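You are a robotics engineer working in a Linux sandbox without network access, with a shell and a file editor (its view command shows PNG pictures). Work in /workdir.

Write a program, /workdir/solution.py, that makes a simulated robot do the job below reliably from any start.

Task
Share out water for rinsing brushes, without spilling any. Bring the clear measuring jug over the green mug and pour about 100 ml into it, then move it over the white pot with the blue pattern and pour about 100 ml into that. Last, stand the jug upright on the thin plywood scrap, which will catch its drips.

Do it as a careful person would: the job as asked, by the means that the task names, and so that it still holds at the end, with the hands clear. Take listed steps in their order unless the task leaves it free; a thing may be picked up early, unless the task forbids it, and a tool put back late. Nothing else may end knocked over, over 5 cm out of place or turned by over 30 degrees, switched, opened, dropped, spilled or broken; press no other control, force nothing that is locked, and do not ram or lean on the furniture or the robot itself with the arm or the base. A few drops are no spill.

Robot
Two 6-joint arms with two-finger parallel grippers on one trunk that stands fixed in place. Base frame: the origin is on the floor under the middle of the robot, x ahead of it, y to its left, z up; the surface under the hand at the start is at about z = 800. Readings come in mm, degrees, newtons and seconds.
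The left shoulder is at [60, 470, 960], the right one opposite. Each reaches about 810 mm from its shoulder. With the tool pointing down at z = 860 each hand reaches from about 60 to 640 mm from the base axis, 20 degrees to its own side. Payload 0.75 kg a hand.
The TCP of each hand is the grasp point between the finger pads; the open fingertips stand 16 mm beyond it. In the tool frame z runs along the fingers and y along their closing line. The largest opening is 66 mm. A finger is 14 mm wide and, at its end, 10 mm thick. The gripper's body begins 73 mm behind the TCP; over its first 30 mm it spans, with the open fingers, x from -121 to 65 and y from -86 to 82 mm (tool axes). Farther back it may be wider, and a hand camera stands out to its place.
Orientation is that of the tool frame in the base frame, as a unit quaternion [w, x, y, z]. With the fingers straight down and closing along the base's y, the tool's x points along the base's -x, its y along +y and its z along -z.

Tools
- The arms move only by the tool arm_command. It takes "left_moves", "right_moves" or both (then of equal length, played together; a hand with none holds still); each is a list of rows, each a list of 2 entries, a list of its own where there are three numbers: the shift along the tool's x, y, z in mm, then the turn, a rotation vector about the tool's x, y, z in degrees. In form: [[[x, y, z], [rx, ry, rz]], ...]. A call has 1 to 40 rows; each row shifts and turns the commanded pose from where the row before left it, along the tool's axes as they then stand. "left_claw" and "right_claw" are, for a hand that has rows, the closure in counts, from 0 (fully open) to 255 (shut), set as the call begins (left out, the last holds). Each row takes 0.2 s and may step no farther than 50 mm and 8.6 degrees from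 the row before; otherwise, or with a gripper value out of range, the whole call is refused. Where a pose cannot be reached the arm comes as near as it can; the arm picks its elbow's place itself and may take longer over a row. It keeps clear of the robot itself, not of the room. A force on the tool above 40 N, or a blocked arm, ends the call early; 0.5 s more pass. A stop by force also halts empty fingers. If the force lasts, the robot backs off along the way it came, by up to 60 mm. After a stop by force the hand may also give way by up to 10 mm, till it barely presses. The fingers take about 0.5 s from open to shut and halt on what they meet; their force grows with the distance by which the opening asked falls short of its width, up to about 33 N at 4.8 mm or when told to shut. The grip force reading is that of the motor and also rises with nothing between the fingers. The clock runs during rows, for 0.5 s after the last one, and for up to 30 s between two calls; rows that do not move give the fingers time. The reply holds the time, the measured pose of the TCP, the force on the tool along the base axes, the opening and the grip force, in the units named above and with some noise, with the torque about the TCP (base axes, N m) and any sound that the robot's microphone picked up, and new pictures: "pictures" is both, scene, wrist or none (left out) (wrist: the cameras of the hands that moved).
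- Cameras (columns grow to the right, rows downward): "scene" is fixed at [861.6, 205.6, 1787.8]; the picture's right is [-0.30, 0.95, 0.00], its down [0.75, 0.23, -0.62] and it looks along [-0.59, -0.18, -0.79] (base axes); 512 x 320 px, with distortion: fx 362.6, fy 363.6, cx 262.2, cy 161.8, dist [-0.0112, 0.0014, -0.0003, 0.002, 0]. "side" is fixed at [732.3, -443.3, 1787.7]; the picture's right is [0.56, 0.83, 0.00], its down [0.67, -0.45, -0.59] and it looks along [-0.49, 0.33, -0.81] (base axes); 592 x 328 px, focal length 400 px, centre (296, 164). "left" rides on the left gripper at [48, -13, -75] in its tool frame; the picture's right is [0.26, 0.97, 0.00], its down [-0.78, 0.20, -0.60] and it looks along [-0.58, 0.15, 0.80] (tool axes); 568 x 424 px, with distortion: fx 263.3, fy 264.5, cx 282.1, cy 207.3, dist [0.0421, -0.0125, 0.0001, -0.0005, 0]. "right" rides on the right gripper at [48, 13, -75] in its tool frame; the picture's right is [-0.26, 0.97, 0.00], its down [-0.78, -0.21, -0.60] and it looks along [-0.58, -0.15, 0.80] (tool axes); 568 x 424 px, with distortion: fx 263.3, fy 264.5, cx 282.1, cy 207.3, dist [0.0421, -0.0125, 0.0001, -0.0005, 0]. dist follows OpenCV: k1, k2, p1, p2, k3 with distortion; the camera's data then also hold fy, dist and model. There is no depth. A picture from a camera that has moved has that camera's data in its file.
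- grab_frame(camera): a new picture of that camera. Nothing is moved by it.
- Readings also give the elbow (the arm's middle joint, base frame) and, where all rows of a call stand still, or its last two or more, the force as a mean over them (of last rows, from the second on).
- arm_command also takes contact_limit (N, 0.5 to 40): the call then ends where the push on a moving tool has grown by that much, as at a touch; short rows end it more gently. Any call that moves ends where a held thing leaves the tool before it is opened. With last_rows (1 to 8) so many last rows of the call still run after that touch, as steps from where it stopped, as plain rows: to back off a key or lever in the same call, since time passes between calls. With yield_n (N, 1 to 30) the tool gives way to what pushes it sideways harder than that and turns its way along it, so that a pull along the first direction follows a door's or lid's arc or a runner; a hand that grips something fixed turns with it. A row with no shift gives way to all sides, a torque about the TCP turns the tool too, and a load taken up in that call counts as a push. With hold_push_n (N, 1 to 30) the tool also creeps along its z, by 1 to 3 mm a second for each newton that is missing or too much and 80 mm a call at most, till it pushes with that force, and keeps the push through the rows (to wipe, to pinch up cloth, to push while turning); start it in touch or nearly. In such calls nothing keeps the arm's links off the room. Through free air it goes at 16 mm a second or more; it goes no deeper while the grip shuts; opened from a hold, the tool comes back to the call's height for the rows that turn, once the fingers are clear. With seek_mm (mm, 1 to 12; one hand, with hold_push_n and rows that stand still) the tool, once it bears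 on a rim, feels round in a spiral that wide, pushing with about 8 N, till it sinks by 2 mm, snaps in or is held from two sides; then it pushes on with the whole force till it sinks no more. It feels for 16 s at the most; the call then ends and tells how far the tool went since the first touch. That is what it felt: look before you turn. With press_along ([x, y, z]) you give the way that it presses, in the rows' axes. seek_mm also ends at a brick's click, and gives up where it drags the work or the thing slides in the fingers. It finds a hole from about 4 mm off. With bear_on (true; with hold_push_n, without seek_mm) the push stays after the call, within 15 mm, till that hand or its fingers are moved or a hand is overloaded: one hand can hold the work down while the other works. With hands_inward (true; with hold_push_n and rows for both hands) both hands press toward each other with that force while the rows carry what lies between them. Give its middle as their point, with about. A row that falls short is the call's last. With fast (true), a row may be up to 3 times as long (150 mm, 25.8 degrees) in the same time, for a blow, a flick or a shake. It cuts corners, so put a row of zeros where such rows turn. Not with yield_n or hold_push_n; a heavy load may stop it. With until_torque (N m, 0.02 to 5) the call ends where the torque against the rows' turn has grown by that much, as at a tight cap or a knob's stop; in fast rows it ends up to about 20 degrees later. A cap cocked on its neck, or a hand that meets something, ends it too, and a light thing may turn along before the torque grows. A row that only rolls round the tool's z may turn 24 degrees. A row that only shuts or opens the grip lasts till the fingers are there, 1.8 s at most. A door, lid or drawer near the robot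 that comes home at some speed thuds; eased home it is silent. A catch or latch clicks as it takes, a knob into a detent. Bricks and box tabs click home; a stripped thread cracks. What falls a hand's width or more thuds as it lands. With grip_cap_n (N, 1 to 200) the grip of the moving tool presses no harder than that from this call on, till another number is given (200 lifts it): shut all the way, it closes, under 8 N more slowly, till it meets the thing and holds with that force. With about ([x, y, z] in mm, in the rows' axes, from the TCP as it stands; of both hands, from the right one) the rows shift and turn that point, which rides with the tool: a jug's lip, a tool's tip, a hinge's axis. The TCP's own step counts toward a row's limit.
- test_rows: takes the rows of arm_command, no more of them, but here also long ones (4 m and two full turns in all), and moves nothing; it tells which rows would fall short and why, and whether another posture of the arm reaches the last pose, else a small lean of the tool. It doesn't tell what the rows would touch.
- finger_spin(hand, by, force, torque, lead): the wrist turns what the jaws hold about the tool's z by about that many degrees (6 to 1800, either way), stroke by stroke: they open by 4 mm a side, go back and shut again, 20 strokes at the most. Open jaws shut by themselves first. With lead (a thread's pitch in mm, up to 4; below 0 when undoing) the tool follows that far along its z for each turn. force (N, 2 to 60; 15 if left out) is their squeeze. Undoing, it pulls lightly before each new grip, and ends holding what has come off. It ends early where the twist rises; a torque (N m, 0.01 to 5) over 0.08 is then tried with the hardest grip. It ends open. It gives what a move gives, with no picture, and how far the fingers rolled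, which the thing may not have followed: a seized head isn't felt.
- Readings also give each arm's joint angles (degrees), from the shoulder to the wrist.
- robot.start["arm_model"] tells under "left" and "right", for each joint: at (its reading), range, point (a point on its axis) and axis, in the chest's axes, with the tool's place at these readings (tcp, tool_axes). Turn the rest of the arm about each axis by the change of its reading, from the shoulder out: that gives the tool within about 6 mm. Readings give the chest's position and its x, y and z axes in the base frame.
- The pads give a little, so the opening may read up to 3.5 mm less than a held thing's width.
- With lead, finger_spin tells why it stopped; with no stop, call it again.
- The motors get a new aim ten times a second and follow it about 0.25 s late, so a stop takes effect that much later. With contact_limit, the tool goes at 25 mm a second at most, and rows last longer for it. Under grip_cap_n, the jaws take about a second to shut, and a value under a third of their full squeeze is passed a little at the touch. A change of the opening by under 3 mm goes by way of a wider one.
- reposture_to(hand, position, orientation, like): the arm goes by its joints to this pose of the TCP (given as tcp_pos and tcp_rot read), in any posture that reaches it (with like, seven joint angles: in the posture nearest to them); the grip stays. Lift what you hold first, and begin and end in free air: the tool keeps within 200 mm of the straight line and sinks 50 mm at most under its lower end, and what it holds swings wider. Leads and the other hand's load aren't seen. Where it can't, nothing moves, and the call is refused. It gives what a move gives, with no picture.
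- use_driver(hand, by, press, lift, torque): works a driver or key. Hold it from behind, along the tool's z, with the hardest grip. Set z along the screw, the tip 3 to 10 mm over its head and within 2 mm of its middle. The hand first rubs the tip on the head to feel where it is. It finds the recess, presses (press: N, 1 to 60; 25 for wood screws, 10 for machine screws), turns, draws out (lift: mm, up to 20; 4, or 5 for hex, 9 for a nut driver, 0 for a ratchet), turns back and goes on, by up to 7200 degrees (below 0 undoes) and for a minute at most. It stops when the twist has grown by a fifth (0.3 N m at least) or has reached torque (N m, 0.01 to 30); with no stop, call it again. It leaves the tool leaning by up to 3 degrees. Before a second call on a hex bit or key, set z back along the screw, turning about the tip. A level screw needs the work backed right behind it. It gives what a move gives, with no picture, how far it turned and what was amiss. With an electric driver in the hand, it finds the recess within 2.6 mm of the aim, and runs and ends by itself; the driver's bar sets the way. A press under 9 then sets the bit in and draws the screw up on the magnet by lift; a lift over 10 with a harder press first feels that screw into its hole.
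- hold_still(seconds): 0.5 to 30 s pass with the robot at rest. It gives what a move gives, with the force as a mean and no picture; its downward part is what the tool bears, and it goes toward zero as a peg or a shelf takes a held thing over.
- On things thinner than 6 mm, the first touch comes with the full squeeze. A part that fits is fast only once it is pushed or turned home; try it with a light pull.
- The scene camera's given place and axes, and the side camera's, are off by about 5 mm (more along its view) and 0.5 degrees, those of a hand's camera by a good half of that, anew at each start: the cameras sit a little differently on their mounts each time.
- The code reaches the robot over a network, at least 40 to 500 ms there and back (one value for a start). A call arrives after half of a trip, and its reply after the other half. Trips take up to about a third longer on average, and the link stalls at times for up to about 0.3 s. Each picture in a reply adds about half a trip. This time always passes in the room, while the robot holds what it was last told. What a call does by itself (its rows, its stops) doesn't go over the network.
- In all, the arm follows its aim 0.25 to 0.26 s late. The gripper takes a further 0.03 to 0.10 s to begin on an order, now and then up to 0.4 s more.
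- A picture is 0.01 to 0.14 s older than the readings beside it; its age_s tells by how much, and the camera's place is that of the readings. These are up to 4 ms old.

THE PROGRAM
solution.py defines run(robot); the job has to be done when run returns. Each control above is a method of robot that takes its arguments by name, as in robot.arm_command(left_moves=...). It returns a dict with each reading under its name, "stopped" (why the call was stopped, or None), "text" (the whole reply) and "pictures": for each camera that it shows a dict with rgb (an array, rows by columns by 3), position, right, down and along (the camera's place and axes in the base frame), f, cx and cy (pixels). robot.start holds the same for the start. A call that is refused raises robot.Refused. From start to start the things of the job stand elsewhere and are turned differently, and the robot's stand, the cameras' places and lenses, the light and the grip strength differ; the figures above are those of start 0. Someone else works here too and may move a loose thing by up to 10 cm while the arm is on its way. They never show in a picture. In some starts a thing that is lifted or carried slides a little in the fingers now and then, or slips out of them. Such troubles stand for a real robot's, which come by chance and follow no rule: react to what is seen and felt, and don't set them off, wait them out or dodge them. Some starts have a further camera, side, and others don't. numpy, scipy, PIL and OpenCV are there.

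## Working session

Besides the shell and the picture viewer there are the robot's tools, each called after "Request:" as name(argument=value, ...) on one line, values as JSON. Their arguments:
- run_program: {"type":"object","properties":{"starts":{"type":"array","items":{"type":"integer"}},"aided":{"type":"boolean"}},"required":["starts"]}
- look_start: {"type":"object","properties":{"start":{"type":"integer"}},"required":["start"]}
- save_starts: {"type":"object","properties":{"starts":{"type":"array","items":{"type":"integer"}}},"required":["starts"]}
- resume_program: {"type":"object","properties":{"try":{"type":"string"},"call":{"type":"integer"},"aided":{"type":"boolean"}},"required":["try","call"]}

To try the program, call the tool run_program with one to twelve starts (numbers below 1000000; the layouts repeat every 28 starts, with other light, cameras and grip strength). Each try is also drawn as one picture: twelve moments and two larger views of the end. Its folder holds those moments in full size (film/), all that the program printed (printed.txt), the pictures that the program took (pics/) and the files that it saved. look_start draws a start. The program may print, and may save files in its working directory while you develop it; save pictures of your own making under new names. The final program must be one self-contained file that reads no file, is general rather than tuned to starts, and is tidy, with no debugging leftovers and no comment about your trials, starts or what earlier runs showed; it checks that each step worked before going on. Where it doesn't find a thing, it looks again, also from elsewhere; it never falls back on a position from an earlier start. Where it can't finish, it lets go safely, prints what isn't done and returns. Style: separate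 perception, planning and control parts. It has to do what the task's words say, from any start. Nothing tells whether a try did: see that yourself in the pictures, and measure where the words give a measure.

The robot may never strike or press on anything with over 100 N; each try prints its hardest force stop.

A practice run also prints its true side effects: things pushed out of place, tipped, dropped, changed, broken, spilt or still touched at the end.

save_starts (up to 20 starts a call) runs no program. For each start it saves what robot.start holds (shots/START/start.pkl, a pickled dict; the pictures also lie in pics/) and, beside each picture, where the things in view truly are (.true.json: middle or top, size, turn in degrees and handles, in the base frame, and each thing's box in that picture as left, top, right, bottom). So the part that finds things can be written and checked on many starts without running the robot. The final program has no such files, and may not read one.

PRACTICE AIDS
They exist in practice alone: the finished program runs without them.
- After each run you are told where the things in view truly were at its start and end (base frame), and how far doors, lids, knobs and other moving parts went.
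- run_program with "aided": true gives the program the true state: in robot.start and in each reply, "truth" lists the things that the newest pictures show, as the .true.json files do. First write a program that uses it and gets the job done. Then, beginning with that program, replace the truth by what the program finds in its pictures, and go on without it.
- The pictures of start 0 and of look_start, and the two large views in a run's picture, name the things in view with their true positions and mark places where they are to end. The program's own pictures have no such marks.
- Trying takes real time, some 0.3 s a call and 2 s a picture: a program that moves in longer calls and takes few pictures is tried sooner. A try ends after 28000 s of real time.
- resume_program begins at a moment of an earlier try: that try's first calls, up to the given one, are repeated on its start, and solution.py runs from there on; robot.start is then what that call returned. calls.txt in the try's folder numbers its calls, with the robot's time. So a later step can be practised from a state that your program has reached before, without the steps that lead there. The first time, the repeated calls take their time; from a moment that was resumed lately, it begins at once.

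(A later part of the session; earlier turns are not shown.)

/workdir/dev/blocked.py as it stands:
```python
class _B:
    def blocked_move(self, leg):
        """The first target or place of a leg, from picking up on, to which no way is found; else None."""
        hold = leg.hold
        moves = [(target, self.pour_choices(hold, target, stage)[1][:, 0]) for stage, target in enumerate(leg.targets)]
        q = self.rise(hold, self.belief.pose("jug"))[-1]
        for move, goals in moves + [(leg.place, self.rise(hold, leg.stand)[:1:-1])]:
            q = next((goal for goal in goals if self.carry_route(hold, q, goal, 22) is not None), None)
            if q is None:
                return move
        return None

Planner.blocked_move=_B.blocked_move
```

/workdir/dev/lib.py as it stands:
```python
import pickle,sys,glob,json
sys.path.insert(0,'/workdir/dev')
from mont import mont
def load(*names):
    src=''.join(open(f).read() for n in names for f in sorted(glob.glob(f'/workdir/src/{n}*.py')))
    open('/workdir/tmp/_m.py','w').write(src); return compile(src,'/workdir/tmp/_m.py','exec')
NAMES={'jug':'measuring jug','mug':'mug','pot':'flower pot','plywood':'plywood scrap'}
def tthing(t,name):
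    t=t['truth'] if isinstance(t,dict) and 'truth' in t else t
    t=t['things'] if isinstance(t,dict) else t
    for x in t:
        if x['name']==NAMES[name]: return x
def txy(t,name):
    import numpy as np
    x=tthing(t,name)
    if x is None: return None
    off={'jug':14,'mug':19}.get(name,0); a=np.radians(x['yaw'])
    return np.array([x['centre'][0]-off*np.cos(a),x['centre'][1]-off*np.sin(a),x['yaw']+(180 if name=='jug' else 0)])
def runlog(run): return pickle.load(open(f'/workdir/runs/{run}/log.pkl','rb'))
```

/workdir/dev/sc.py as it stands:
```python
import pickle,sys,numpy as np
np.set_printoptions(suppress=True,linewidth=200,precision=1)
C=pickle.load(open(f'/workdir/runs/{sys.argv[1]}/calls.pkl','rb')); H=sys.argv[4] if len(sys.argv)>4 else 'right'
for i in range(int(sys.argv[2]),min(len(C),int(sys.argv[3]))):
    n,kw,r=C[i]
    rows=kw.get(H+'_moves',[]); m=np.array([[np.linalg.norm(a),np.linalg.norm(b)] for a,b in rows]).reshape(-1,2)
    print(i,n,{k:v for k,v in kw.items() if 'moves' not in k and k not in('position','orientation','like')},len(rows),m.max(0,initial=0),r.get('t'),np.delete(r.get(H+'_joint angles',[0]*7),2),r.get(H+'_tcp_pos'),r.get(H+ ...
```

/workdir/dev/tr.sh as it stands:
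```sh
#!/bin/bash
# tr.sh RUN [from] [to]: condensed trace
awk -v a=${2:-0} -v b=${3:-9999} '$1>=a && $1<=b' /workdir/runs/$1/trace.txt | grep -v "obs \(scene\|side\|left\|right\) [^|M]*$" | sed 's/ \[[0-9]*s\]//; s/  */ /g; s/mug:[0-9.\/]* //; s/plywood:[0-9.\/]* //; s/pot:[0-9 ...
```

View /workdir/runs/041_start121/film.png

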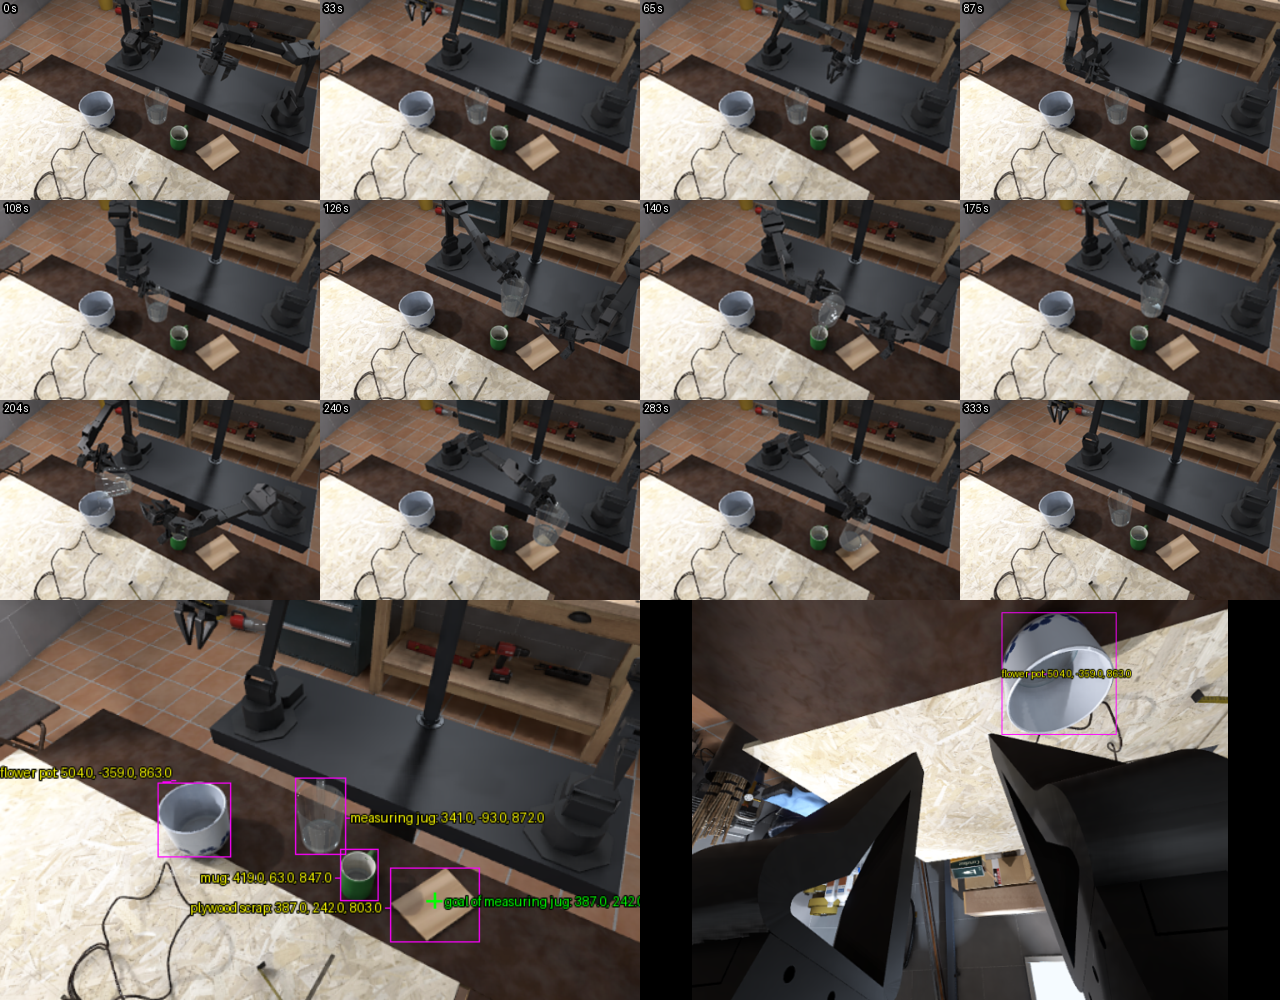

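```bash
cd /workdir; cat src/e_belief.py; cat runs/041_start121/printed.txt | cut -c1-300
```

```text
@dataclass
class View:
    """The edges of one thing as a camera should see them."""
    pose: np.ndarray        # of the thing in the camera's frame
    edges: np.ndarray
    pixels: np.ndarray
    normal: np.ndarray
    contrast: np.ndarray    # 0..1, how plainly each edge should show


@dataclass
class Fit:
    """A thing's pose in one picture."""
    twist: np.ndarray       # from the expected pose
    information: np.ndarray
    matched: float          # edge points that lie on an edge of the picture
    expected: float         # edge points that should

    @property
    def share(self):
        return self.matched / max(self.expected, 1.0)


def spread_of(degrees, millimetres):
    return np.array([degrees] * 3 + [millimetres] * 3, float)


class Belief:
    """Kalman estimate of the things' poses and of the errors of arms and cameras."""

    PRIORS = {**{hand + " joints": np.array([1.0, 0.4, 0.4, 3.5, 1.8, 2.4]) for hand in HANDS},
              **{hand + " base": spread_of(0.3, 5) for hand in HANDS},
              **{hand: spread_of(0.25, 2.7) for hand in HANDS},
              "scene": spread_of(0.4, 6), "side": spread_of(0.4, 6), "shake": spread_of(0.1, 0.7),
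              **{name: np.ones(6) for name in EDGES}}
    MODEL_NOISE = np.diag(spread_of(0.25, 0.5) ** 2)
    SCATTER = np.random.default_rng(0).normal(size=(30, 6)) * (np.arange(30) > 0)[:, None]

    def __init__(self):
        self.slot = {name: slice(6 * i, 6 * i + 6) for i, name in enumerate(self.PRIORS)}
        self.x = np.zeros(6 * len(self.slot))
        self.cov = np.diag(np.concatenate(list(self.PRIORS.values())) ** 2)
        self.anchor = {}        # pose of each known thing; of the held jug, in the tool frame
        self.unturned = set()   # round things whose turn is not known yet
        self.holder = None
        self.volume = None      # of the water in the jug
        self.joints, self.opening = {}, {}
        self.overview = None    # a fixed camera's picture of the table, and that camera's pose

    # --- poses ---------------------------------------------------------------

    def mounting(self, hand, x=None):
        x = self.x if x is None else x
        return shift(*SHOULDER[hand]) @ from_twist(x[..., self.slot[hand + " base"]]) @ shift(*-SHOULDER[hand])

    def frames(self, hand, q, x=None):
        """True link frames of an arm whose joints read q."""
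        x = self.x if x is None else x
        base = self.mounting(hand, x)
        return [base @ f for f in arm_frames(hand, q + x[..., self.slot[hand + " joints"]])]

    def tool(self, hand, q=None, x=None):
        return self.frames(hand, self.joints[hand] if q is None else q, x)[-1]

    def solve(self, hand, pose, wrist):
        """Joint readings at which the tool truly has `pose`."""
        return joints_for(hand, inverse(self.mounting(hand)) @ pose, wrist) - self.x[self.slot[hand + " joints"]]

    def balls(self, hand, q=None, opening=None):
        return arm_balls(self.frames(hand, self.joints[hand] if q is None else q),
                         self.opening[hand] if opening is None else opening)

    def camera(self, picture, x=None, q=None):
        x = self.x if x is None else x
        pose = picture.stated_pose
        if picture.name in HANDS:
            pose = self.tool(picture.name, picture.joints if q is None else q, x) @ picture.mount
        return pose @ from_twist(x[..., self.slot[picture.name]] + x[..., self.slot["shake"]])

    def pose(self, name, x=None):
        x = self.x if x is None else x
        pose = self.anchor[name] @ from_twist(x[..., self.slot[name]])
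        return self.tool(self.holder, None, x) @ pose if name == "jug" and self.holder else pose

    def grip(self):
        """Pose of the held jug in the tool frame."""
        return self.anchor["jug"] @ from_twist(self.x[self.slot["jug"]])

    def weight(self, poured=0.0):
        """Weight (N) of the jug, after so much more has been poured from it."""
        return 1.4 + max(self.volume - poured, 0) / 102

    def slope(self, function):
        """A pose-valued function of the state, and its twist per unit of each state."""
        poses = function(self.x + np.vstack([0 * self.x, 0.01 * np.eye(len(self.x))]))
        return poses[0], to_twist(inverse(poses[0]) @ poses[1:]).T / 0.01

    def doubt(self, function):
        """Standard deviation (mm) of the position that a pose-valued function of the state gives."""
        slope = self.slope(function)[1][3:]
        return math.sqrt(np.trace(slope @ self.cov @ slope.T))

    def relation(self, picture, name, q=None):
        return self.slope(lambda x: inverse(self.camera(picture, x, q)) @ self.pose(name, x))

    # --- changes -------------------------------------------------------------

    def forget(self, name, cov):
        s = self.slot[name]
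        self.x[s] = self.cov[s] = self.cov[:, s] = 0
        self.cov[s, s] = cov

    def stand(self, name, x, y, yaw, place_sd, yaw_sd, z=TABLE_Z):
        """Believe that a thing stands upright at about this place."""
        self.anchor[name] = shift(x, y, z) @ turn(2, yaw)
        self.forget(name, np.diag(np.square([0.1, 0.1, yaw_sd, place_sd, place_sd, 0.3])))

    def spin(self, name, degrees, yaw_sd):
        """Believe that a thing is turned about its axis by that much more."""
        s = self.slot[name]
        change = np.eye(len(self.x))
        change[s, s] = np.kron(np.eye(2), turn(2, -degrees)[:3, :3])
        self.anchor[name] = self.anchor[name] @ turn(2, degrees)
        self.x, self.cov = change @ self.x, change @ self.cov @ change.T
        self.cov[s.start + 2, s.start + 2] += yaw_sd ** 2

    def take(self, hand, grip):
        """Believe that a hand carries the jug, at about this pose in its tool frame."""
        self.holder, self.anchor["jug"] = hand, grip
        self.forget("jug", np.zeros((6, 6)))
        self.loosen(2)

    def loosen(self, amount):
        """Allow for the held jug having slid and turned in the fingers."""
        grip, s = self.grip(), self.slot["jug"]
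        slides = from_twist(np.diag(spread_of(0.01 * amount, 0.016 * amount)))
        twists = 100 * to_twist(inverse(grip) @ slides @ grip)
        self.cov[s, s] += twists.T @ twists

    def release(self, z, place_sd):
        """Believe that the jug stands at height z below where it was held."""
        pose = self.pose("jug")
        self.holder = None
        self.stand("jug", *pose[:2, 3], heading(pose), place_sd, place_sd, z)

    def drop(self):
        """Believe nothing about where the jug is."""
        self.holder = None
        del self.anchor["jug"]

    def snapshot(self):
        return self.x.copy(), self.cov.copy(), dict(self.anchor), set(self.unturned)

    def restore(self, saved):
        self.x, self.cov, self.anchor, self.unturned = (part.copy() for part in saved)

    def correct(self, slope, twist, information):
        """Take in a measured twist, given with its (possibly singular) information."""
        pull = self.cov @ slope.T
        prior = slope @ pull + self.MODEL_NOISE
        self.x += pull @ np.linalg.solve(prior, twist)
        self.cov -= pull @ np.linalg.solve(information @ prior + np.eye(6), information) @ pull.T
        self.cov = (self.cov + self.cov.T) / 2

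    # --- what a camera should see ----------------------------------------------

    def blockers(self, picture, name):
        """Balls that may hide the named thing from this camera."""
        balls = [self.balls(hand) for hand in HANDS if hand != picture.name]
        for other, radius, z in (("mug", 45, 50), ("pot", 82, 68)):
            if other != name and other in self.anchor:
                balls.append([[*(self.pose(other)[:3, 3] + [0, 0, z]), radius]])
        return np.vstack(balls)

    def darkness(self, eye, points):
        """0..1: how dark the table is behind each point."""
        picture, camera = self.overview
        ray = points - eye
        spots = points + ray * ((TABLE_Z - points[:, 2:]) / np.minimum(ray[:, 2:], -1))
        pixels = picture.project(apply(inverse(camera), spots))
        known = picture.shows(pixels) & (np.abs(spots[:, :2] - [300, 0]) < [400, 700]).all(1)
        return np.where(known, picture.darkness(pixels), 0.3)

    def view(self, picture, name, pose, world, blockers, edges=None, foreseen=False):
        """The visible edges of a thing at `pose` in the camera's frame and `world` in the room.

        A `foreseen` view is from a place where the camera has not been yet.
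        """
        eye = inverse(pose)[:3, 3]
        if edges is None:
            edges = EDGES[name](eye, name in self.unturned)
        pixels, normal = picture.trace(edges, pose)
        eye, points = apply(world, eye[None]), apply(world, edges[:, :3])
        ray, to_ball = unit(points - eye), blockers[:, :3] - eye
        along = ray @ to_ball.T
        in_line = ((to_ball ** 2).sum(1) - along ** 2 < blockers[:, 3] ** 2) & (along > 0)
        hidden = (in_line & (along < np.linalg.norm(points - eye, axis=1)[:, None] + 8)).any(1)
        keep = picture.shows(pixels) & np.isfinite(normal).all(1) & ~hidden
        if foreseen:
            behind = np.minimum(self.darkness(eye, points), np.where(in_line.any(1), 0.3, 1))
        else:
            behind = picture.darkness(pixels - 3 * normal)
        contrast = np.where(edges[:, 9] == CLEAR, behind, 1)
        return View(pose, edges[keep], pixels[keep], normal[keep], contrast[keep])

    # --- measuring ---------------------------------------------------------------

    def fit(self, picture, name):
        """Find a thing near where it is believed to be. Returns the Fit and its slope."""
        pose, slope = self.relation(picture, name)
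        prior = slope @ self.cov @ slope.T + self.MODEL_NOISE
        world, blockers = self.pose(name), self.blockers(picture, name)

        def view_at(twist):
            move = from_twist(twist)
            return self.view(picture, name, pose @ move, world @ move, blockers)

        fits = [self._refine(picture, view_at, twist, prior)
                for twist in self._guesses(picture, view_at, prior)]
        stiffness = np.linalg.inv(prior)
        return max(fits, key=lambda f: f.matched - 0.5 * f.twist @ stiffness @ f.twist), slope

    def _guesses(self, picture, view_at, prior):
        """The best few twists from scattering the pose and sliding it over the picture."""
        view = view_at(np.zeros(6))
        if len(view.edges) < 12:
            return [np.zeros(6)]
        motion = picture.edge_motion(view.edges, view.pose, view.normal)
        if np.einsum("ij,jk,ik->i", motion, prior, motion).max() < 1.5 ** 2:
            return [np.zeros(6)]
        middle = np.tile(view.edges[:, :3].mean(0), (2, 1))
        slide = picture.edge_motion(middle, view.pose, np.eye(2))
        slide_cov = slide @ prior @ slide.T
        gain = prior @ slide.T @ np.linalg.inv(slide_cov)
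        reach = min(60, math.ceil(3.5 * math.sqrt(slide_cov.diagonal().max())))
        steps = np.arange(-reach, reach + 1, 1 + reach // 12)
        moves = np.stack(np.meshgrid(steps, steps), -1).reshape(-1, 2)
        unlikely = 0.25 * np.einsum("ij,jk,ik->i", moves, np.linalg.inv(slide_cov), moves)
        found = []
        for twist in self.SCATTER @ np.linalg.cholesky(prior).T:
            twist = twist - gain @ slide @ twist
            view = view_at(twist)
            score = picture.agreement(view, moves).sum(0) - unlikely
            found.append((score.max(), twist + gain @ moves[score.argmax()]))
        return [twist for _, twist in sorted(found, key=lambda f: -f[0])[:4]]

    @staticmethod
    def _refine(picture, view_at, twist, prior):
        stiffness = np.linalg.inv(prior)
        for spread in (2.5, 2.5, 2, 1.5, 1.5, 1, 1, 1):
            view = view_at(twist)
            if len(view.edges) < 12:
                return Fit(twist, np.zeros((6, 6)), 0, 0)
            offset, found = picture.nearest_edges(view.pixels, view.normal, view.edges[:, 9], spread)
            motion = picture.edge_motion(view.edges, view.pose, view.normal)
            noise = 0.65 * spread
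            weight = found * view.contrast / (noise ** 2 + offset ** 2)
            information = motion.T @ (weight[:, None] * motion)
            twist = twist + np.linalg.solve(information + stiffness,
                                            motion.T @ (weight * offset) - stiffness @ twist)
        on_edge = (np.abs(offset) < 0.9) & (found > 0.3)
        return Fit(twist, information, float(on_edge @ view.contrast), float(view.contrast.sum()))

    def search(self, picture, name, tiles, yaws, half=30, step=4):
        """Scores, places and yaws of the best stand in each square tile of the table."""
        camera, blockers = inverse(self.camera(picture)), self.blockers(picture, name)
        steps = np.arange(-half, half + 1, step)
        cells = np.stack([*np.meshgrid(steps, steps), np.full((len(steps),) * 2, 40)], -1).reshape(-1, 3)
        found = []
        for (x, y), yaw in itertools.product(tiles, yaws):
            world = shift(x, y, TABLE_Z) @ turn(2, yaw)
            edges = EDGES[name](inverse(camera @ world)[:3, 3], True)
            view = self.view(picture, name, camera @ world, world, blockers, edges)
            if len(view.edges) < 20:
                continue
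            spots = picture.project(apply(camera, np.vstack([[0, 0, 40], cells]) + world[:3, 3]))
            score = picture.agreement(view, np.nan_to_num(spots[1:] - spots[0], nan=999)).sum(0)
            found.append((score.max(), *(cells[score.argmax(), :2] + [x, y]), yaw))
        return sorted(found, reverse=True)
Trying again, because the jug did not come down to its stand.
Trying again, because the right arm was stopped: stopped in row 5 (right hand): the force on the tool passed its limit at 40 N (the readings are from after the stop); the commanded pose is now the measured one.
Trying again, because the right arm was stopped: stopped in row 3 (right hand): the force on the tool passed its limit at 40 N (the readings are from after the stop); the commanded pose is now the measured one.
Trying again, because the right arm was stopped: stopped in row 4 (right hand): the force on the tool passed its limit at 40 N (the readings are from after the stop); the commanded pose is now the measured one.
Trying again, because the right arm was stopped: stopped in row 4 (right hand): the force on the tool passed its limit at 40 N (the readings are from after the stop); the commanded pose is now the measured one.
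Trying again, because the right arm was stopped: stopped in row 4 (right hand): the force on the tool passed its limit at 40 N (the readings are from after the stop); the commanded pose is now the measured one.
Trying again, because the right arm was stopped: stopped in row 4 (right hand): the force on the tool passed its limit at 40 N (the readings are from after the stop); the commanded pose is now the measured one.
Trying again, because the right arm was stopped: stopped in row 3 (right hand): the force on the tool passed its limit at 40 N (the readings are from after the stop); the commanded pose is now the measured one.
Trying again, because the right arm was stopped: stopped in row 4 (right hand): the force on the tool passed its limit at 40 N (the readings are from after the stop); the commanded pose is now the measured one.
Trying again, because the right arm was stopped: stopped in row 4 (right hand): the force on the tool passed its limit at 40 N (the readings are from after the stop); the commanded pose is now the measured one.
Stopping, because the right arm was stopped: stopped in row 5 (right hand): the force on the tool passed its limit at 40 N (the readings are from after the stop); the commanded pose is now the measured one.
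The mug has had about 96 ml.
The pot has had about 108 ml.
Not done: standing the jug on the plywood.
DBG t 332.5 calls 153 cpu 38
```

```bash
cd /workdir/dev; cat p2.py; cat > el.py <<'E'
import pickle,sys,glob,numpy as np,os
np.set_printoptions(suppress=True,linewidth=200,precision=1)
for d in sorted(glob.glob('/workdir/runs/0[34]*_start*')):
    if not os.path.exists(d+'/calls.pkl') or int(os.path.basename(d)[:3])<33: continue
    C=pickle.load(open(d+'/calls.pkl','rb')); out=[]
    lo={'held':(999,),'free':(999,)}; fm=(0,); stops=[]
    for i,(n,kw,r) in enumerate(C):
        for H in('left','right'):
            if H+'_joint angles' not in r: continue
            e=r[H+'_joint angles'][3]; k='held' if r[H+'_grip_width']<14 else 'free'
            lo[k]=min(lo[k],(e,H[0],i)); fm=max(fm,(round(float(np.linalg.norm(r[H+'_contact_force']))),e,H[0],i))
        if r.get('stopped'): stops.append(i)
    print(os.path.basename(d),int(d.split('start')[1])%28,lo['held'],lo['free'],fm,stops)
E
python el.py
```

```text
from p1 import *
exec(open("blocked.py").read())
def study(k,seed=None):
    b=belief(k)
    if seed is not None:
        r=np.random.default_rng(seed); n=['jug','mug','pot','plywood'][seed%4]; p=b.pose(n)
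        for _ in range(50):
            a=r.uniform(0,6.3); d=r.uniform(40,100); xy=p[:2,3]+d*np.array([np.cos(a),np.sin(a)])
            R={'jug':75,'mug':55,'pot':85,'plywood':80}
            if xy[0]>280 and all(math.dist(xy,b.pose(o)[:2,3])>R[n]+R[o]+5 for o in R if o!=n): break
        b.stand(n,*xy,heading(p)+r.uniform(-20,20),1,1)
    P=Planner(b); targets=['mug','pot']; spots=[tuple(b.pose('jug')[:2,3])]; out=[]
    for _ in range(6):
        leg=P.next_leg(targets,spots,None,lambda *a:0)
        if leg is None: return out+['NONE']
        h=leg.hold; t0=time.time(); m=P.blocked_move(leg)
        out.append(f"{h.hand[0]}{h.wrist:+d}{'H%d'%round(np.degrees(np.arcsin(-h.tool[2,2]))) if h.pours else 'R'}{''.join(t[0] for t in leg.targets)}"+('' if m is None else '!!'+(m if isinstance(m,str) else 'spot')))
        targets=targets[len(leg.targets):]; b.volume-=100*len(leg.targets)
        if leg.place=='plywood': return out
        b.stand('jug',*leg.stand[:2,3],heading(leg.stand),1,1); spots.append(leg.place)
    return out+['LOOP']
if __name__=='__main__':
    for seed in eval(sys.argv[1]):
        print(seed,' | '.join(f"{k}:"+','.join(study(k,None if seed is None else seed*29+k)) for k in range(28)),flush=True)
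033_start64 8 (50.5, 'r', 312) (36.6, 'l', 4) (32, 37.6, 'r', 67) []
033_start71 15 (95.2, 'r', 187) (45.5, 'r', 113) (31, 46.0, 'r', 63) [182]
034_start57 1 (68.5, 'r', 74) (46.8, 'r', 22) (30, 46.9, 'r', 21) []
034_start58 2 (73.6, 'r', 62) (43.4, 'l', 4) (25, 79.2, 'r', 65) []
034_start64 8 (74.7, 'r', 48) (36.6, 'l', 4) (28, 57.4, 'r', 28) []
034_start67 11 (70.0, 'r', 216) (35.3, 'l', 132) (32, 35.9, 'l', 124) []
034_start72 16 (63.8, 'r', 147) (31.9, 'l', 1) (30, 33.1, 'r', 71) []
034_start74 18 (69.7, 'r', 55) (34.4, 'l', 79) (31, 42.5, 'r', 101) []
034_start75 19 (69.8, 'r', 63) (39.7, 'l', 48) (26, 77.4, 'r', 67) []
034_start90 6 (74.8, 'l', 119) (44.3, 'l', 180) (26, 54.2, 'r', 134) []
035_start76 20 (35.1, 'r', 114) (29.5, 'l', 123) (36, 35.1, 'r', 114) [119]
035_start77 21 (82.0, 'r', 46) (40.8, 'l', 3) (26, 45.5, 'r', 27) []
035_start78 22 (69.2, 'l', 92) (34.3, 'l', 147) (34, 34.4, 'l', 146) []
035_start79 23 (29.0, 'r', 114) (33.0, 'l', 62) (36, 31.9, 'r', 109) []
035_start80 24 (59.2, 'l', 153) (39.9, 'r', 26) (32, 43.0, 'l', 85) []
035_start81 25 (49.4, 'r', 118) (28.2, 'l', 4) (30, 49.7, 'r', 117) []
035_start82 26 (71.6, 'r', 208) (42.1, 'l', 2) (32, 47.2, 'r', 98) []
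035_start83 27 (78.3, 'r', 77) (33.1, 'l', 89) (30, 33.1, 'l', 89) []
035_start87 3 (49.9, 'r', 90) (35.6, 'l', 186) (33, 39.4, 'r', 28) []
035_start89 5 (120.7, 'r', 80) (44.2, 'r', 22) (33, 127.9, 'r', 48) [49]
036_start77 21 (999,) (40.9, 'l', 0) (4, 63.8, 'r', 2) []
036_start84 0 (999,) (80.0, 'r', 0) (7, 80.0, 'r', 1) []
036_start85 1 (999,) (85.7, 'r', 0) (7, 85.7, 'r', 2) []
036_start86 2 (999,) (51.8, 'l', 0) (11, 58.3, 'r', 2) []
036_start88 4 (999,) (50.4, 'r', 2) (11, 50.5, 'r', 1) []
036_start89 5 (999,) (80.7, 'r', 0) (7, 80.7, 'r', 1) []
036_start91 7 (999,) (48.3, 'r', 0) (11, 48.3, 'r', 1) []
036_start92 8 (999,) (56.7, 'l', 0) (3, 61.4, 'r', 1) []
037_start77 21 (64.7, 'r', 67) (40.4, 'l', 62) (33, 41.0, 'l', 48) []
037_start84 0 (55.3, 'r', 167) (39.7, 'r', 42) (31, 44.5, 'l', 45) []
037_start85 1 (70.0, 'r', 66) (40.8, 'r', 30) (34, 40.8, 'r', 30) []
037_start86 2 (73.5, 'r', 80) (43.5, 'r', 41) (26, 50.8, 'l', 8) []
037_start88 4 (42.3, 'l', 153) (36.2, 'l', 142) (29, 63.1, 'l', 156) []
037_start89 5 (75.4, 'r', 113) (42.3, 'r', 23) (32, 42.4, 'r', 22) []
037_start91 7 (78.5, 'r', 121) (48.3, 'r', 0) (24, 57.3, 'r', 164) []
037_start92 8 (73.0, 'r', 53) (39.4, 'r', 27) (30, 45.8, 'l', 159) []
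038_start100 16 (63.0, 'r', 185) (33.5, 'r', 108) (29, 37.4, 'r', 124) []
038_start93 9 (73.5, 'r', 95) (31.9, 'l', 3) (31, 44.6, 'r', 17) [50]
038_start94 10 (64.8, 'r', 162) (31.7, 'l', 157) (29, 31.7, 'l', 157) []
038_start95 11 (69.7, 'r', 70) (47.2, 'l', 4) (26, 75.6, 'r', 72) []
038_start96 12 (72.2, 'r', 190) (35.2, 'r', 106) (33, 35.8, 'r', 92) []
038_start97 13 (50.6, 'r', 172) (36.6, 'r', 25) (28, 54.6, 'r', 119) []
038_start98 14 (79.2, 'r', 72) (45.6, 'l', 83) (28, 57.1, 'r', 16) []
038_start99 15 (67.4, 'l', 148) (35.4, 'l', 87) (34, 38.3, 'r', 153) []
040_start101 17 (54.7, 'r', 114) (31.1, 'l', 84) (31, 39.7, 'r', 27) []
040_start102 18 (59.1, 'r', 213) (47.0, 'l', 199) (26, 59.5, 'r', 212) []
040_start103 19 (72.7, 'r', 177) (40.7, 'l', 59) (27, 53.8, 'r', 15) []
040_start104 20 (37.3, 'r', 117) (28.1, 'l', 1) (30, 49.5, 'r', 18) []
040_start105 21 (71.5, 'r', 122) (29.3, 'l', 4) (31, 41.0, 'l', 107) []
040_start106 22 (67.6, 'r', 194) (42.1, 'r', 5) (30, 43.5, 'r', 145) []
040_start107 23 (45.8, 'l', 154) (33.7, 'l', 124) (33, 34.2, 'l', 113) []
040_start108 24 (66.6, 'r', 118) (39.8, 'r', 25) (34, 43.1, 'r', 29) []
040_start109 25 (46.7, 'r', 110) (39.5, 'l', 93) (33, 47.0, 'r', 108) []
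040_start110 26 (72.9, 'r', 289) (32.0, 'l', 3) (30, 40.5, 'l', 259) []
040_start111 27 (76.0, 'r', 63) (33.2, 'l', 4) (30, 53.3, 'r', 16) []
041_start112 0 (47.6, 'r', 276) (30.6, 'r', 27) (33, 30.7, 'r', 26) []
041_start113 1 (60.4, 'r', 73) (37.7, 'l', 140) (34, 41.8, 'r', 21) []
041_start114 2 (74.2, 'r', 71) (14.7, 'l', 1) (25, 79.0, 'r', 75) []
041_start115 3 (47.9, 'r', 60) (31.6, 'r', 20) (31, 51.6, 'r', 22) []
041_start116 4 (71.3, 'r', 184) (42.4, 'r', 5) (30, 46.6, 'l', 64) []
041_start117 5 (72.8, 'r', 106) (17.7, 'l', 4) (31, 49.6, 'r', 27) []
041_start118 6 (77.0, 'r', 162) (49.6, 'l', 4) (26, 49.9, 'r', 21) []
041_start119 7 (78.9, 'l', 154) (44.5, 'l', 0) (24, 56.4, 'l', 83) []
041_start120 8 (72.6, 'r', 46) (33.1, 'r', 115) (35, 38.2, 'l', 176) []
041_start121 9 (25.5, 'r', 113) (36.8, 'l', 101) (36, 25.7, 'r', 109) [119, 121, 123, 125, 127, 129, 131, 133, 135, 137, 139]
041_start122 10 (67.9, 'r', 49) (23.6, 'l', 1) (31, 35.3, 'r', 23) []
041_start123 11 (67.2, 'r', 70) (30.3, 'l', 2) (29, 44.9, 'l', 82) []
```

```bash
cd /workdir/dev; head -30 p1.py; cat blocked.py; cat build.sh; ./tr.sh 035_start76 108 125 2>/dev/null || (cd ..; dev/tr.sh 035_start76 108 125); python sc.py 035_start76 110 124 | cut -c1-200
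```

```text
from lib import *
import time
src=''.join(open(f).read() for n in 'abcdefg' for f in sorted(glob.glob(f'/workdir/src/{n}_*.py')))
src=src.replace("        last = done == len(targets)","        self.total=total[done, way]\n        last = done == len(targets)")
exec(src)
def belief(k):
    b=Belief(); t=json.load(open(f'/workdir/shots/{k}/pics/000_scene.true.json'))
    for n in EDGES:
        p=txy(t,n)
        if p is None:
            for f in glob.glob(f'/workdir/shots/{k}/pics/*.true.json'):
                p=txy(json.load(open(f)),n) if p is None else p
        b.stand(n,*p,1,1)
    b.joints={h:REST.copy() for h in HANDS}; b.opening={h:66 for h in HANDS}; b.volume=300
    return b
def plan(k):
    b=belief(k); P=Planner(b); targets=['mug','pot']; spots=[tuple(b.pose('jug')[:2,3])]; out=[]; first=None
    for _ in range(6):
        leg=P.next_leg(targets,spots,None,lambda *a:0)
        if leg is None: return np.inf,out
        first=first or P.total; h=leg.hold
        out.append(f"{h.hand[0]}{'H%d'%round(np.degrees(np.arcsin(-h.tool[2,2]))) if h.pours else 'R'}{''.join(t[0] for t in leg.targets)}")
        targets=targets[len(leg.targets):]; b.volume-=100*len(leg.targets)
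        if leg.place=='plywood': return first,out
        b.stand('jug',*leg.stand[:2,3],heading(leg.stand),1,1); spots.append(leg.place)
    return first,out
if __name__=='__main__':
    RIM=[h for h in HOLDS if not h.pours]
    for ps in eval(sys.argv[1]):
        HOLDS[:]=[handle_hold(*way) for way in itertools.product(HANDS, WRISTS, (-1, 1), ps)]+RIM
class _B:
    def blocked_move(self, leg):
        """The first target or place of a leg, from picking up on, to which no way is found; else None."""
        hold = leg.hold
        moves = [(target, self.pour_choices(hold, target, stage)[1][:, 0]) for stage, target in enumerate(leg.targets)]
        q = self.rise(hold, self.belief.pose("jug"))[-1]
        for move, goals in moves + [(leg.place, self.rise(hold, leg.stand)[:1:-1])]:
            q = next((goal for goal in goals if self.carry_route(hold, q, goal, 22) is not None), None)
            if q is None:
                return move
        return None

Planner.blocked_move=_B.blocked_move
#!/bin/bash
cd /workdir/dev; cat ../src/[a-z]_*.py > ../solution.py; for f in "$@"; do cat $f >> ../solution.py; done; python -m pyflakes ../solution.py 2>/dev/null; python -m py_compile ../solution.py
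 109 obs left jug:0.86/146 | lean 1.1 true 1 err [2, -2, -1] slid [1, -1, 0, 0, -1, 0]
 109 water 109
 110 t= 250 next_leg([],[[441.3,-212.3]],rHw-1#held,f) -> Leg(rHw-1#held,[],[361, 259, 806, 15],plywood)
 110 t= 250 set_down([361, 259, 806, 15]) !! Trouble: the right arm was stopped: stopped in row 7 (right hand): the force on the tool passed its limit at 40 N (the readings are from after the stop); t
 110 t= 250 carry(a(6, 6)) -> 0
 115 t= 276 arrive(a(6, 6),plywood,mug,pot,plywood)
 115 t= 276 post(left,[jug,plywood],f,a(6, 6)) -> True
 116 obs left jug:0.79/159 MISSED mug
 118 obs side jug:0.88/57 | lean 4.2 true 4 err [4, -4, 1] slid [1, -4, 0, -5, 0, -2]
 119 t= 283 lower([361, 258, 806, 15],plywood) !! Trouble: the right arm was stopped: stopped in row 7 (right hand): the force on the tool passed its limit at 40 N (the readings are from after the sto
 121 t= 287 next_leg([],[[441.3,-212.3]],rHw-1#held,f) -> Leg(rHw-1#held,[],[390, -130, 800, -15],spot)
 121 t= 287 set_down([390, -130, 800, -15])
 121 t= 287 carry(a(6, 6)) -> 0
 123 t= 299 arrive(a(6, 6),mug,mug,pot,plywood)
 123 t= 299 post(left,[jug,mug],f,a(6, 6)) -> True
 124 obs left jug:0.86/122 MISSED plywood
110 arm_command {} 0 [0. 0.] 255.1 [ 87.    0.5 121.  103.6 -62.8 -72.4] [252.0, -105.2, 1019.3] [0.0, -1.1, -0.7] 9.3  
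111 reposture_to {'hand': 'left'} 0 [0. 0.] 256.4 [ 87.    0.5 121.  103.6 -62.8 -72.4] [252.0, -105.1, 1019.3] [-0.3, -1.6, 0.6] 9.3  
112 arm_command {} 0 [0. 0.] 261.1 [ 87.    0.6 121.  103.6 -62.8 -72.4] [252.0, -105.4, 1019.0] [0.6, -2.0, -0.7] 9.3  
113 arm_command {} 35 [24.6  3.9] 268.8 [ 96.5  -9.3 127.9   6.6  -6.9 -10.1] [11.2, -13.4, 1047.9] [0.6, -14.3, -3.7] 9.3  
114 arm_command {} 35 [20.6  1.9] 276.4 [  64.2   53.4   35.1 -122.4  -45.4  111.7] [264.9, 228.9, 1026.2] [17.8, 31.6, -1.4] 9.6  
115 arm_command {} 0 [0. 0.] 282.5 [  64.2   53.2   35.4 -122.4  -45.4  111.7] [264.9, 228.4, 1026.8] [10.8, 21.6, -2.9] 9.6  
116 arm_command {'pictures': 'wrist'} 0 [0. 0.] 283.3 [  64.2   53.2   35.4 -122.4  -45.4  111.7] [264.9, 228.4, 1026.9] [11.2, 20.3, -2.5] 9.6  
117 grab_frame {'camera': 'scene'} 0 [0. 0.] None [0 0 0 0 0 0] None None None  
118 grab_frame {'camera': 'side'} 0 [0. 0.] None [0 0 0 0 0 0] None None None  
119 arm_command {} 23 [19.7  1. ] 286.5 [  64.1   53.2   40.5 -115.2  -42.5  104.2] [263.7, 230.0, 1006.8] [-14.6, -27.6, -4.8] 9.6 stopped in row 7 (right hand): the force on the tool passed its limi
120 reposture_to {'hand': 'right'} 0 [0. 0.] 287.3 [  64.1   53.2   40.3 -115.4  -42.6  104.4] [263.8, 230.0, 1006.6] [6.0, 11.2, -2.8] 9.6  
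121 arm_command {} 0 [0. 0.] 293.1 [  64.1   53.1   40.4 -115.4  -42.5  104.4] [263.6, 230.0, 1007.1] [4.1, 8.4, -3.5] 9.6  
122 arm_command {} 24 [20.8  2. ] 298.6 [ 45.9  -9.4 134.9 -55.3 -29.5  39.4] [299.7, -106.3, 1035.4] [12.9, 9.9, -5.0] 9.6  
123 arm_command {} 0 [0. 0.] 303.5 [ 45.9  -9.5 135.1 -55.3 -29.4  39.3] [299.0, -107.1, 1034.9] [9.7, 7.1, -5.6] 9.6  
```

```bash
cd /workdir/dev; cat hook.py y1.py y2.py; cat ../src/f_eyes.py
```

```text
# ---- development only ----
import pickle, time
_NAMES={'jug':'measuring jug','mug':'mug','pot':'flower pot','plywood':'plywood scrap'}
class _Log:
    def __init__(s,robot): s._r=robot; s.start=robot.start; s.Refused=robot.Refused; s.calls=[('start',{},robot.start)]; s.truth={}; s.take(robot.start)
    def take(s,r):
        for x in r.get('truth') or []: s.truth[x['name']]=x
    def __getattr__(s,name):
        def call(**kw):
            try: r=getattr(s._r,name)(**kw)
            except s.Refused as e:
                s.calls.append((name,kw,{'refused':str(e)})); print('REFUSED',name,str(e)[:200]); raise
            s.calls.append((name,kw,r)); s.take(r); return r
        return call
    def save(s): pickle.dump(s.calls,open('calls.pkl','wb'))
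def _true(log,name):
    x=log.truth[_NAMES[name]]; off={'jug':14,'mug':19}.get(name,0); a=np.radians(x['yaw'])
    return np.array([x['centre'][0]-off*np.cos(a),x['centre'][1]-off*np.sin(a),x['yaw']+(180 if name=='jug' else 0)])
def _r(v,n=0): return np.round(np.asarray(v,float),n).tolist() if n else np.round(np.asarray(v,float)).astype(int).tolist()
def run(robot):
    log=_Log(robot)
    try: _run(log)
    finally: log.save()
_SHOTS=[]; _TRACE=[]
def _state(b): return dict(x=b.x.copy(),cov=b.cov.copy(),anchor=dict(b.anchor),unturned=set(b.unturned),holder=b.holder,joints=dict(b.joints),opening=dict(b.opening),volume=b.volume)
def _short(v):
    if isinstance(v,Hold): return f"{v.hand[0]}{'H' if v.widths[0]>5 else 'R'}w{v.wrist}#{HOLDS.index(v) if v in HOLDS else 'held'}{'' if v.pours else '-nopour'}"
    if isinstance(v,Leg): return f"Leg({_short(v.hold)},{v.targets},{_short(v.stand)},{v.place if v.place=='plywood' else 'spot'})"
    if isinstance(v,np.ndarray):
        if v.shape==(4,4): return str(_r([*v[:3,3],heading(v)]))
        return str(_r(v)) if v.size<=6 else f'a{v.shape}'
    if isinstance(v,float): return f'{v:.1f}'
    if callable(v): return 'f'
    if isinstance(v,(list,tuple)): return '['+','.join(_short(x) for x in v[:6])+']'
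    return str(v)
def _trace(log,obj,names,depth,extra=None):
    for n in names:
        def wrapf(n,f):
            def g(*a,**k):
                i=len(_TRACE); c0=time.process_time(); _TRACE.append(f"{len(log.calls):4d} t={_now(log):5.0f} "+'  '*depth[0]+n+'('+','.join(_short(x) for x in a)+')')
                depth[0]+=1
                try:
                    r=f(*a,**k); _TRACE[i]+=f" -> {_short(r)}" if r is not None else ''; return r
                except Exception as e:
                    _TRACE[i]+=f' !! {type(e).__name__}: {e}'; raise
                finally:
                    depth[0]-=1; _TRACE[i]+=f' [{time.process_time()-c0:.0f}s]'+(extra(n) if extra else '')
            return g
        setattr(obj,n,wrapf(n,getattr(obj,n)))
def _now(log):
    for c in log.calls[::-1]:
        if 't' in c[2]: return c[2]['t']
def _instrument(log,j):
    b=j.belief; E=j.eyes; obs=E.observe; wv=E.water_volume; pic=E.picture; depth=[0]
    def picture(name,data,tool=None):
        p=pic(name,data,tool); p.call=len(log.calls)-1; return p
    inner={}; oh=E.observe_held
    def note(p,focus,st,s,x=''):
        _SHOTS.append(dict(kind='obs',call=p.call,name=p.name,focus=list(focus),state=st,after=_state(b),seen=s))
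        _TRACE.append(f"{p.call:4d}         "+'  '*depth[0]+f"obs {p.name} "+' '.join(f"{k}:{v[0]}/{v[1]}" for k,v in s.items())+' MISSED '*any(f not in s for f in focus)+' '.join(f for f in focus if f not in s)+x)
    def observe(p,focus=(),names=EDGES):
        st=_state(b); seen=obs(p,focus,names); s={k:(round(f.share,2),round(f.expected)) for k,f in seen.items()}
        if names is EDGES: note(p,focus,st,s)
        elif 'jug' not in names: inner[p.call]=s
        return seen
    def observe_held(ps,focus=()):
        st=_state(b); g0=b.grip(); seen=oh(ps,focus); t=log.truth.get(_NAMES['jug'],{})
        x=f" | {'' if 'jug' in seen else 'NOT SEEN '}lean {float(lean(b.pose('jug'))):.1f}"+(f" true {t.get('tilt')} err {_r(apply(b.pose('jug'),np.array([[-14.3,0,72.5]]))[0]-t['centre'])}" if t else '')+f" slid {_r(to_twist(g0@inverse(b.grip())))}"
        for p in ps:
            f=b.fit(p,'jug')[0]; note(p,focus,st,{**inner[p.call],'jug':(round(f.share,2),round(f.expected))},x if p is ps[-1] else '')
        return seen
    E.observe_held=observe_held
    def water_volume(p):
        V=wv(p); _SHOTS.append(dict(kind='level',call=p.call,name=p.name,state=_state(b),volume=V)); _TRACE.append(f"{p.call:4d}         "+'  '*depth[0]+f"water {V and round(V)}"); return V
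    E.picture,E.observe,E.water_volume=picture,observe,water_volume
    def extra(n):
        if n in('pour','gauge'): return f" vol={b.volume and round(b.volume)} poured={ {k:round(v) for k,v in j.poured.items()} }"
        if n in('pick_up','serve','take_aim') and j.hold: return f" slide={_r(to_twist(inverse(j.hold.tool)@inverse(b.grip())))} w={b.opening[j.hold.hand]}"
        return ''
    _trace(log,j,'survey inspect find sight_jug draw_near pick_up let_go carry arrive gauge tip take_aim upright pour serve set_down lower withdraw post'.split(),depth,extra)
    _trace(log,j.planner,['next_leg'],depth)
def _run(log):
    j=Job(log); _instrument(log,j)
    try:
        try: j.work()
        except Lost as reason: print(f"Stopping, because {reason}.")
        j.withdraw(); j.report()
    finally:
        pickle.dump(_SHOTS,open('shots.pkl','wb')); open('trace.txt','w').write('\n'.join(_TRACE)+'\n')
        print('DBG t',_now(log),'calls',len(log.calls),'cpu',round(time.process_time()))
def _run(log):
    log.start['pictures'].pop('side',None)
    j=Job(log); _instrument(log,j); b=j.belief
    r=np.random.default_rng(int(log.start['pictures']['scene']['rgb'].sum()))
    name,where=[('mug','serve'),('mug','pour'),('plywood','set_down'),('pot','serve')][r.integers(4)]
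    f=getattr(j,where); done=[]
    def g(*a):
        if not done and (a[0][2,3]>801 if where=='set_down' else a[0]==name):
            done.append(1); p=b.pose(name); R={'jug':75,'mug':55,'pot':85,'plywood':80}
            for _ in range(200):
                an=r.uniform(0,6.3); d=r.uniform(40,100)*np.array([np.cos(an),np.sin(an)]); xy=p[:2,3]+d
                if xy[0]>280 and all(math.dist(xy,b.pose(o)[:2,3])>R[name]+R[o]+5 for o in R if o!=name): break
            b.anchor[name]=shift(*d,0)@b.anchor[name]@turn(2,r.uniform(-15,15))
            print('DBG shifted',name,where,_r(d),'call',len(log.calls))
            if where!='sight_jug': return False if where=='draw_near' and np.isinf(j.planner.stand_cost(a[0],b.pose('jug')[None])[0]) else (f(shift(*d,0)@a[0]) if where=='set_down' else f(*a))
        return f(*a)
    setattr(j,where,g)
    try:
        try: j.work()
        except Lost as reason: print(f"Stopping, because {reason}.")
        j.withdraw(); j.report()
    finally:
        pickle.dump(_SHOTS,open('shots.pkl','wb')); open('trace.txt','w').write('\n'.join(_TRACE)+'\n')
        print('DBG t',_now(log),'calls',len(log.calls),'cpu',round(time.process_time()))


def consensus(values, width):
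    """The largest group of values that lie within `width` of each other."""
    return max(([value for value in values if low <= value <= low + width] for low in values), key=len)


class Eyes:
    """Turns pictures into updates of the belief."""

    ENOUGH = 18             # edge points that must be in view to judge a thing
    GOOD, SOUND, FAIR = 0.75, 0.62, 0.5     # shares of them that match, down to what is still usable

    def __init__(self, belief):
        self.belief = belief
        self.samples = {}       # the latest picture of each camera

    def picture(self, name, data, tool=None):
        """A Picture; for a hand's camera, `tool` is the read pose of that hand."""
        picture = Picture(name, data)
        if name in HANDS:
            picture.joints = self.belief.joints[name]
            picture.mount = inverse(tool_pose(name, picture.joints)) @ picture.stated_pose
            for side in (-1, 1):
                finger = (FINGER_OUTLINE + [0, self.belief.opening[name] / 2, 0]) * [1, side, 1]
                picture.hide(apply(inverse(picture.stated_pose) @ tool, finger))
        self.samples[name] = picture
        return picture

    def candidates(self, name, pictures, tiles):
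        """Likely stands (x, y, yaw) of a thing anywhere on these tiles, best first."""
        b = self.belief
        taken = [(b.pose(other)[:2, 3], SOLIDS[other][0][1]) for other in ("mug", "pot")
                 if other != name and other in b.anchor]
        yaws = range(0, 180, 10) if name == "plywood" else [0]
        found = []
        for picture in pictures:
            hits = b.search(picture, name, tiles, yaws)
            hits = [h for h in hits if all(math.dist(h[1:3], xy) > r + 35 for xy, r in taken)]
            found.append(np.array(hits[:150]).reshape(-1, 4))
        stands = []
        for hit in np.vstack(found):
            near = [f[np.linalg.norm(f[:, 1:3] - hit[1:3], axis=1) < 25, 0] for f in found]
            stands.append((sum(n.max(initial=0) for n in near) + 0.01 * hit[0], *hit[1:]))
        distinct = []
        for stand in sorted(stands, reverse=True):
            if all(math.dist(stand[1:3], other[:2]) > 50 for other in distinct):
                distinct.append(stand[1:])
        return distinct[:4]

    def adopt(self, name, stand, place_sd):
        """Believe in a stand that `candidates` gave."""
        self.belief.stand(name, *stand, place_sd, 5)
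        if name in ("jug", "mug"):
            self.belief.unturned.add(name)

    def observe(self, picture, focus=(), names=EDGES):
        """Update the belief from a picture. Returns the Fit of each of the named things that was seen.

        Standing things in `focus` are also looked for nearby, in case they have been moved.
        """
        b = self.belief
        b.forget("shake", np.diag(b.PRIORS["shake"] ** 2))
        seen = {}
        for name in [n for n in names if n in b.anchor]:
            fit, slope = b.fit(picture, name)
            if fit.expected < self.ENOUGH:
                continue
            if name in focus and fit.share < self.GOOD and not (name == "jug" and b.holder):
                fit, slope = self._find_moved(picture, name, fit) or (fit, slope)
            if fit.share >= self.FAIR and name in b.unturned:
                fit, slope = self._find_turn(picture, name, fit) or (fit, slope)
            if fit.share >= (self.FAIR if name in focus else self.SOUND):
                b.correct(slope, fit.twist, fit.information)
                seen[name] = fit
        b.x[b.slot["shake"]] = 0
        return seen

    def observe_held(self, pictures, focus=()):
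        """Update the belief from pictures of the held jug. Returns the names of the things seen.

        A long slide in the fingers is believed only if the pictures together match it clearly better.
        """
        b = self.belief
        seen = {name for picture in pictures for name in self.observe(picture, focus, STANDING)}
        saved, trials = b.snapshot(), []
        for slack, first in [(1, 0)] + [(4, first) for first in range(len(pictures))]:
            b.restore(saved)
            b.loosen(slack)
            found = {name for picture in pictures[first:] + pictures[:first]
                     for name in self.observe(picture, ["jug"], ["jug"])}
            fits = [b.fit(picture, "jug")[0] for picture in pictures]
            trials.append((sum(fit.matched for fit in fits) / (1 if slack == 1 else 1.1), found, b.snapshot()))
            if any(fit.share > self.GOOD and fit.matched > 70 for fit in fits):
                break
        _, found, state = max(trials, key=lambda trial: trial[0])
        b.restore(state)
        return seen | found

    def _find_moved(self, picture, name, old):
        """Adopt a stand nearby if the thing matches it clearly better than the believed one."""
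        b = self.belief
        here, saved = b.pose(name)[:2, 3], b.snapshot()
        tiles = [here + d for d in itertools.product(range(-120, 121, 60), repeat=2)]
        for stand in self.candidates(name, [picture], tiles)[:2]:
            self.adopt(name, stand, 10)
            fit, slope = b.fit(picture, name)
            if fit.share > max(0.6, old.share + 0.2) and fit.matched > max(30, 1.25 * old.matched):
                return fit, slope
            b.restore(saved)
        return None

    def _find_turn(self, picture, name, plain):
        """Find which way the handle points, where the picture leaves no doubt."""
        b = self.belief
        pose = b.relation(picture, name)[0] @ from_twist(plain.twist)
        world, blockers = b.pose(name) @ from_twist(plain.twist), b.blockers(picture, name)
        if name == "jug" and np.linalg.norm(pose[:3, 3]) / picture.focal[0] > 1.6:
            return None
        b.unturned.discard(name)
        yaws = np.arange(0, 360, 3)
        moves = np.array([[0, 0], [1, 0], [-1, 0], [0, 1], [0, -1]])
        scores = []
        for yaw in yaws:
            view = b.view(picture, name, pose @ turn(2, yaw), world @ turn(2, yaw), blockers)
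            marks, rim = view.edges[:, 9] == RED, view.edges[:, 2] == JUG_HEIGHT
            handle = np.hypot(*view.edges[:, :2].T) > SOLIDS[name][0][1]
            weight = view.contrast * np.select([marks, rim, handle], [0.3, 2, 1])
            scores.append((weight @ (picture.agreement(view, moves) - 0.2)).max())
        scores = np.array(scores)
        best = yaws[scores.argmax()]
        if scores.max() < 3.5 + scores[np.abs(wrap(yaws - best)) > 25].max():
            b.unturned.add(name)
            return None
        b.spin(name, best, 3)
        return b.fit(picture, name)

    def water_volume(self, picture):
        """The water in the upright jug, from the near and far edge of its surface; None if unclear."""
        b = self.belief
        fit = b.fit(picture, "jug")[0]
        if fit.share < self.FAIR + 0.05 or fit.expected < 3 * self.ENOUGH:
            return None
        move, blockers = from_twist(fit.twist), b.blockers(picture, "jug")
        pose, world = b.relation(picture, "jug")[0] @ move, b.pose("jug") @ move
        toward = unit(inverse(pose)[:2, 3])
        levels, scores = np.arange(JUG_FLOOR + 4, 100, 0.25), []
        for level in levels:
            view = b.view(picture, "jug", pose, world, blockers, water_edges(level, world[2, :3]))
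            if len(view.edges) < 25:
                scores.append(0)
                continue
            rises = [gain * picture.steps(view.pixels, view.normal, np.full(len(view.edges), feature), 0)[1][:, 0]
                     for feature, gain in ((CLEAR, 0.8), (PALE, 2.5), (RED, 0.7))]
            plain = np.max([np.abs(np.convolve(np.tanh(rise), np.ones(5) / 5, "same")) for rise in rises], 0)
            nearness = unit(view.edges[:, :2]) @ toward
            near, far = (plain[arc].sum() / max(arc.sum(), 8) for arc in (nearness > 0.45, nearness < -0.45))
            scores.append(math.sqrt(near * far))
        scores = np.array(scores)
        best = levels[scores.argmax()]
        if scores.max() < max(0.45, 1.2 * scores[np.abs(levels - best) > 4].max()):
            return None
        return volume_at_level(best)
```

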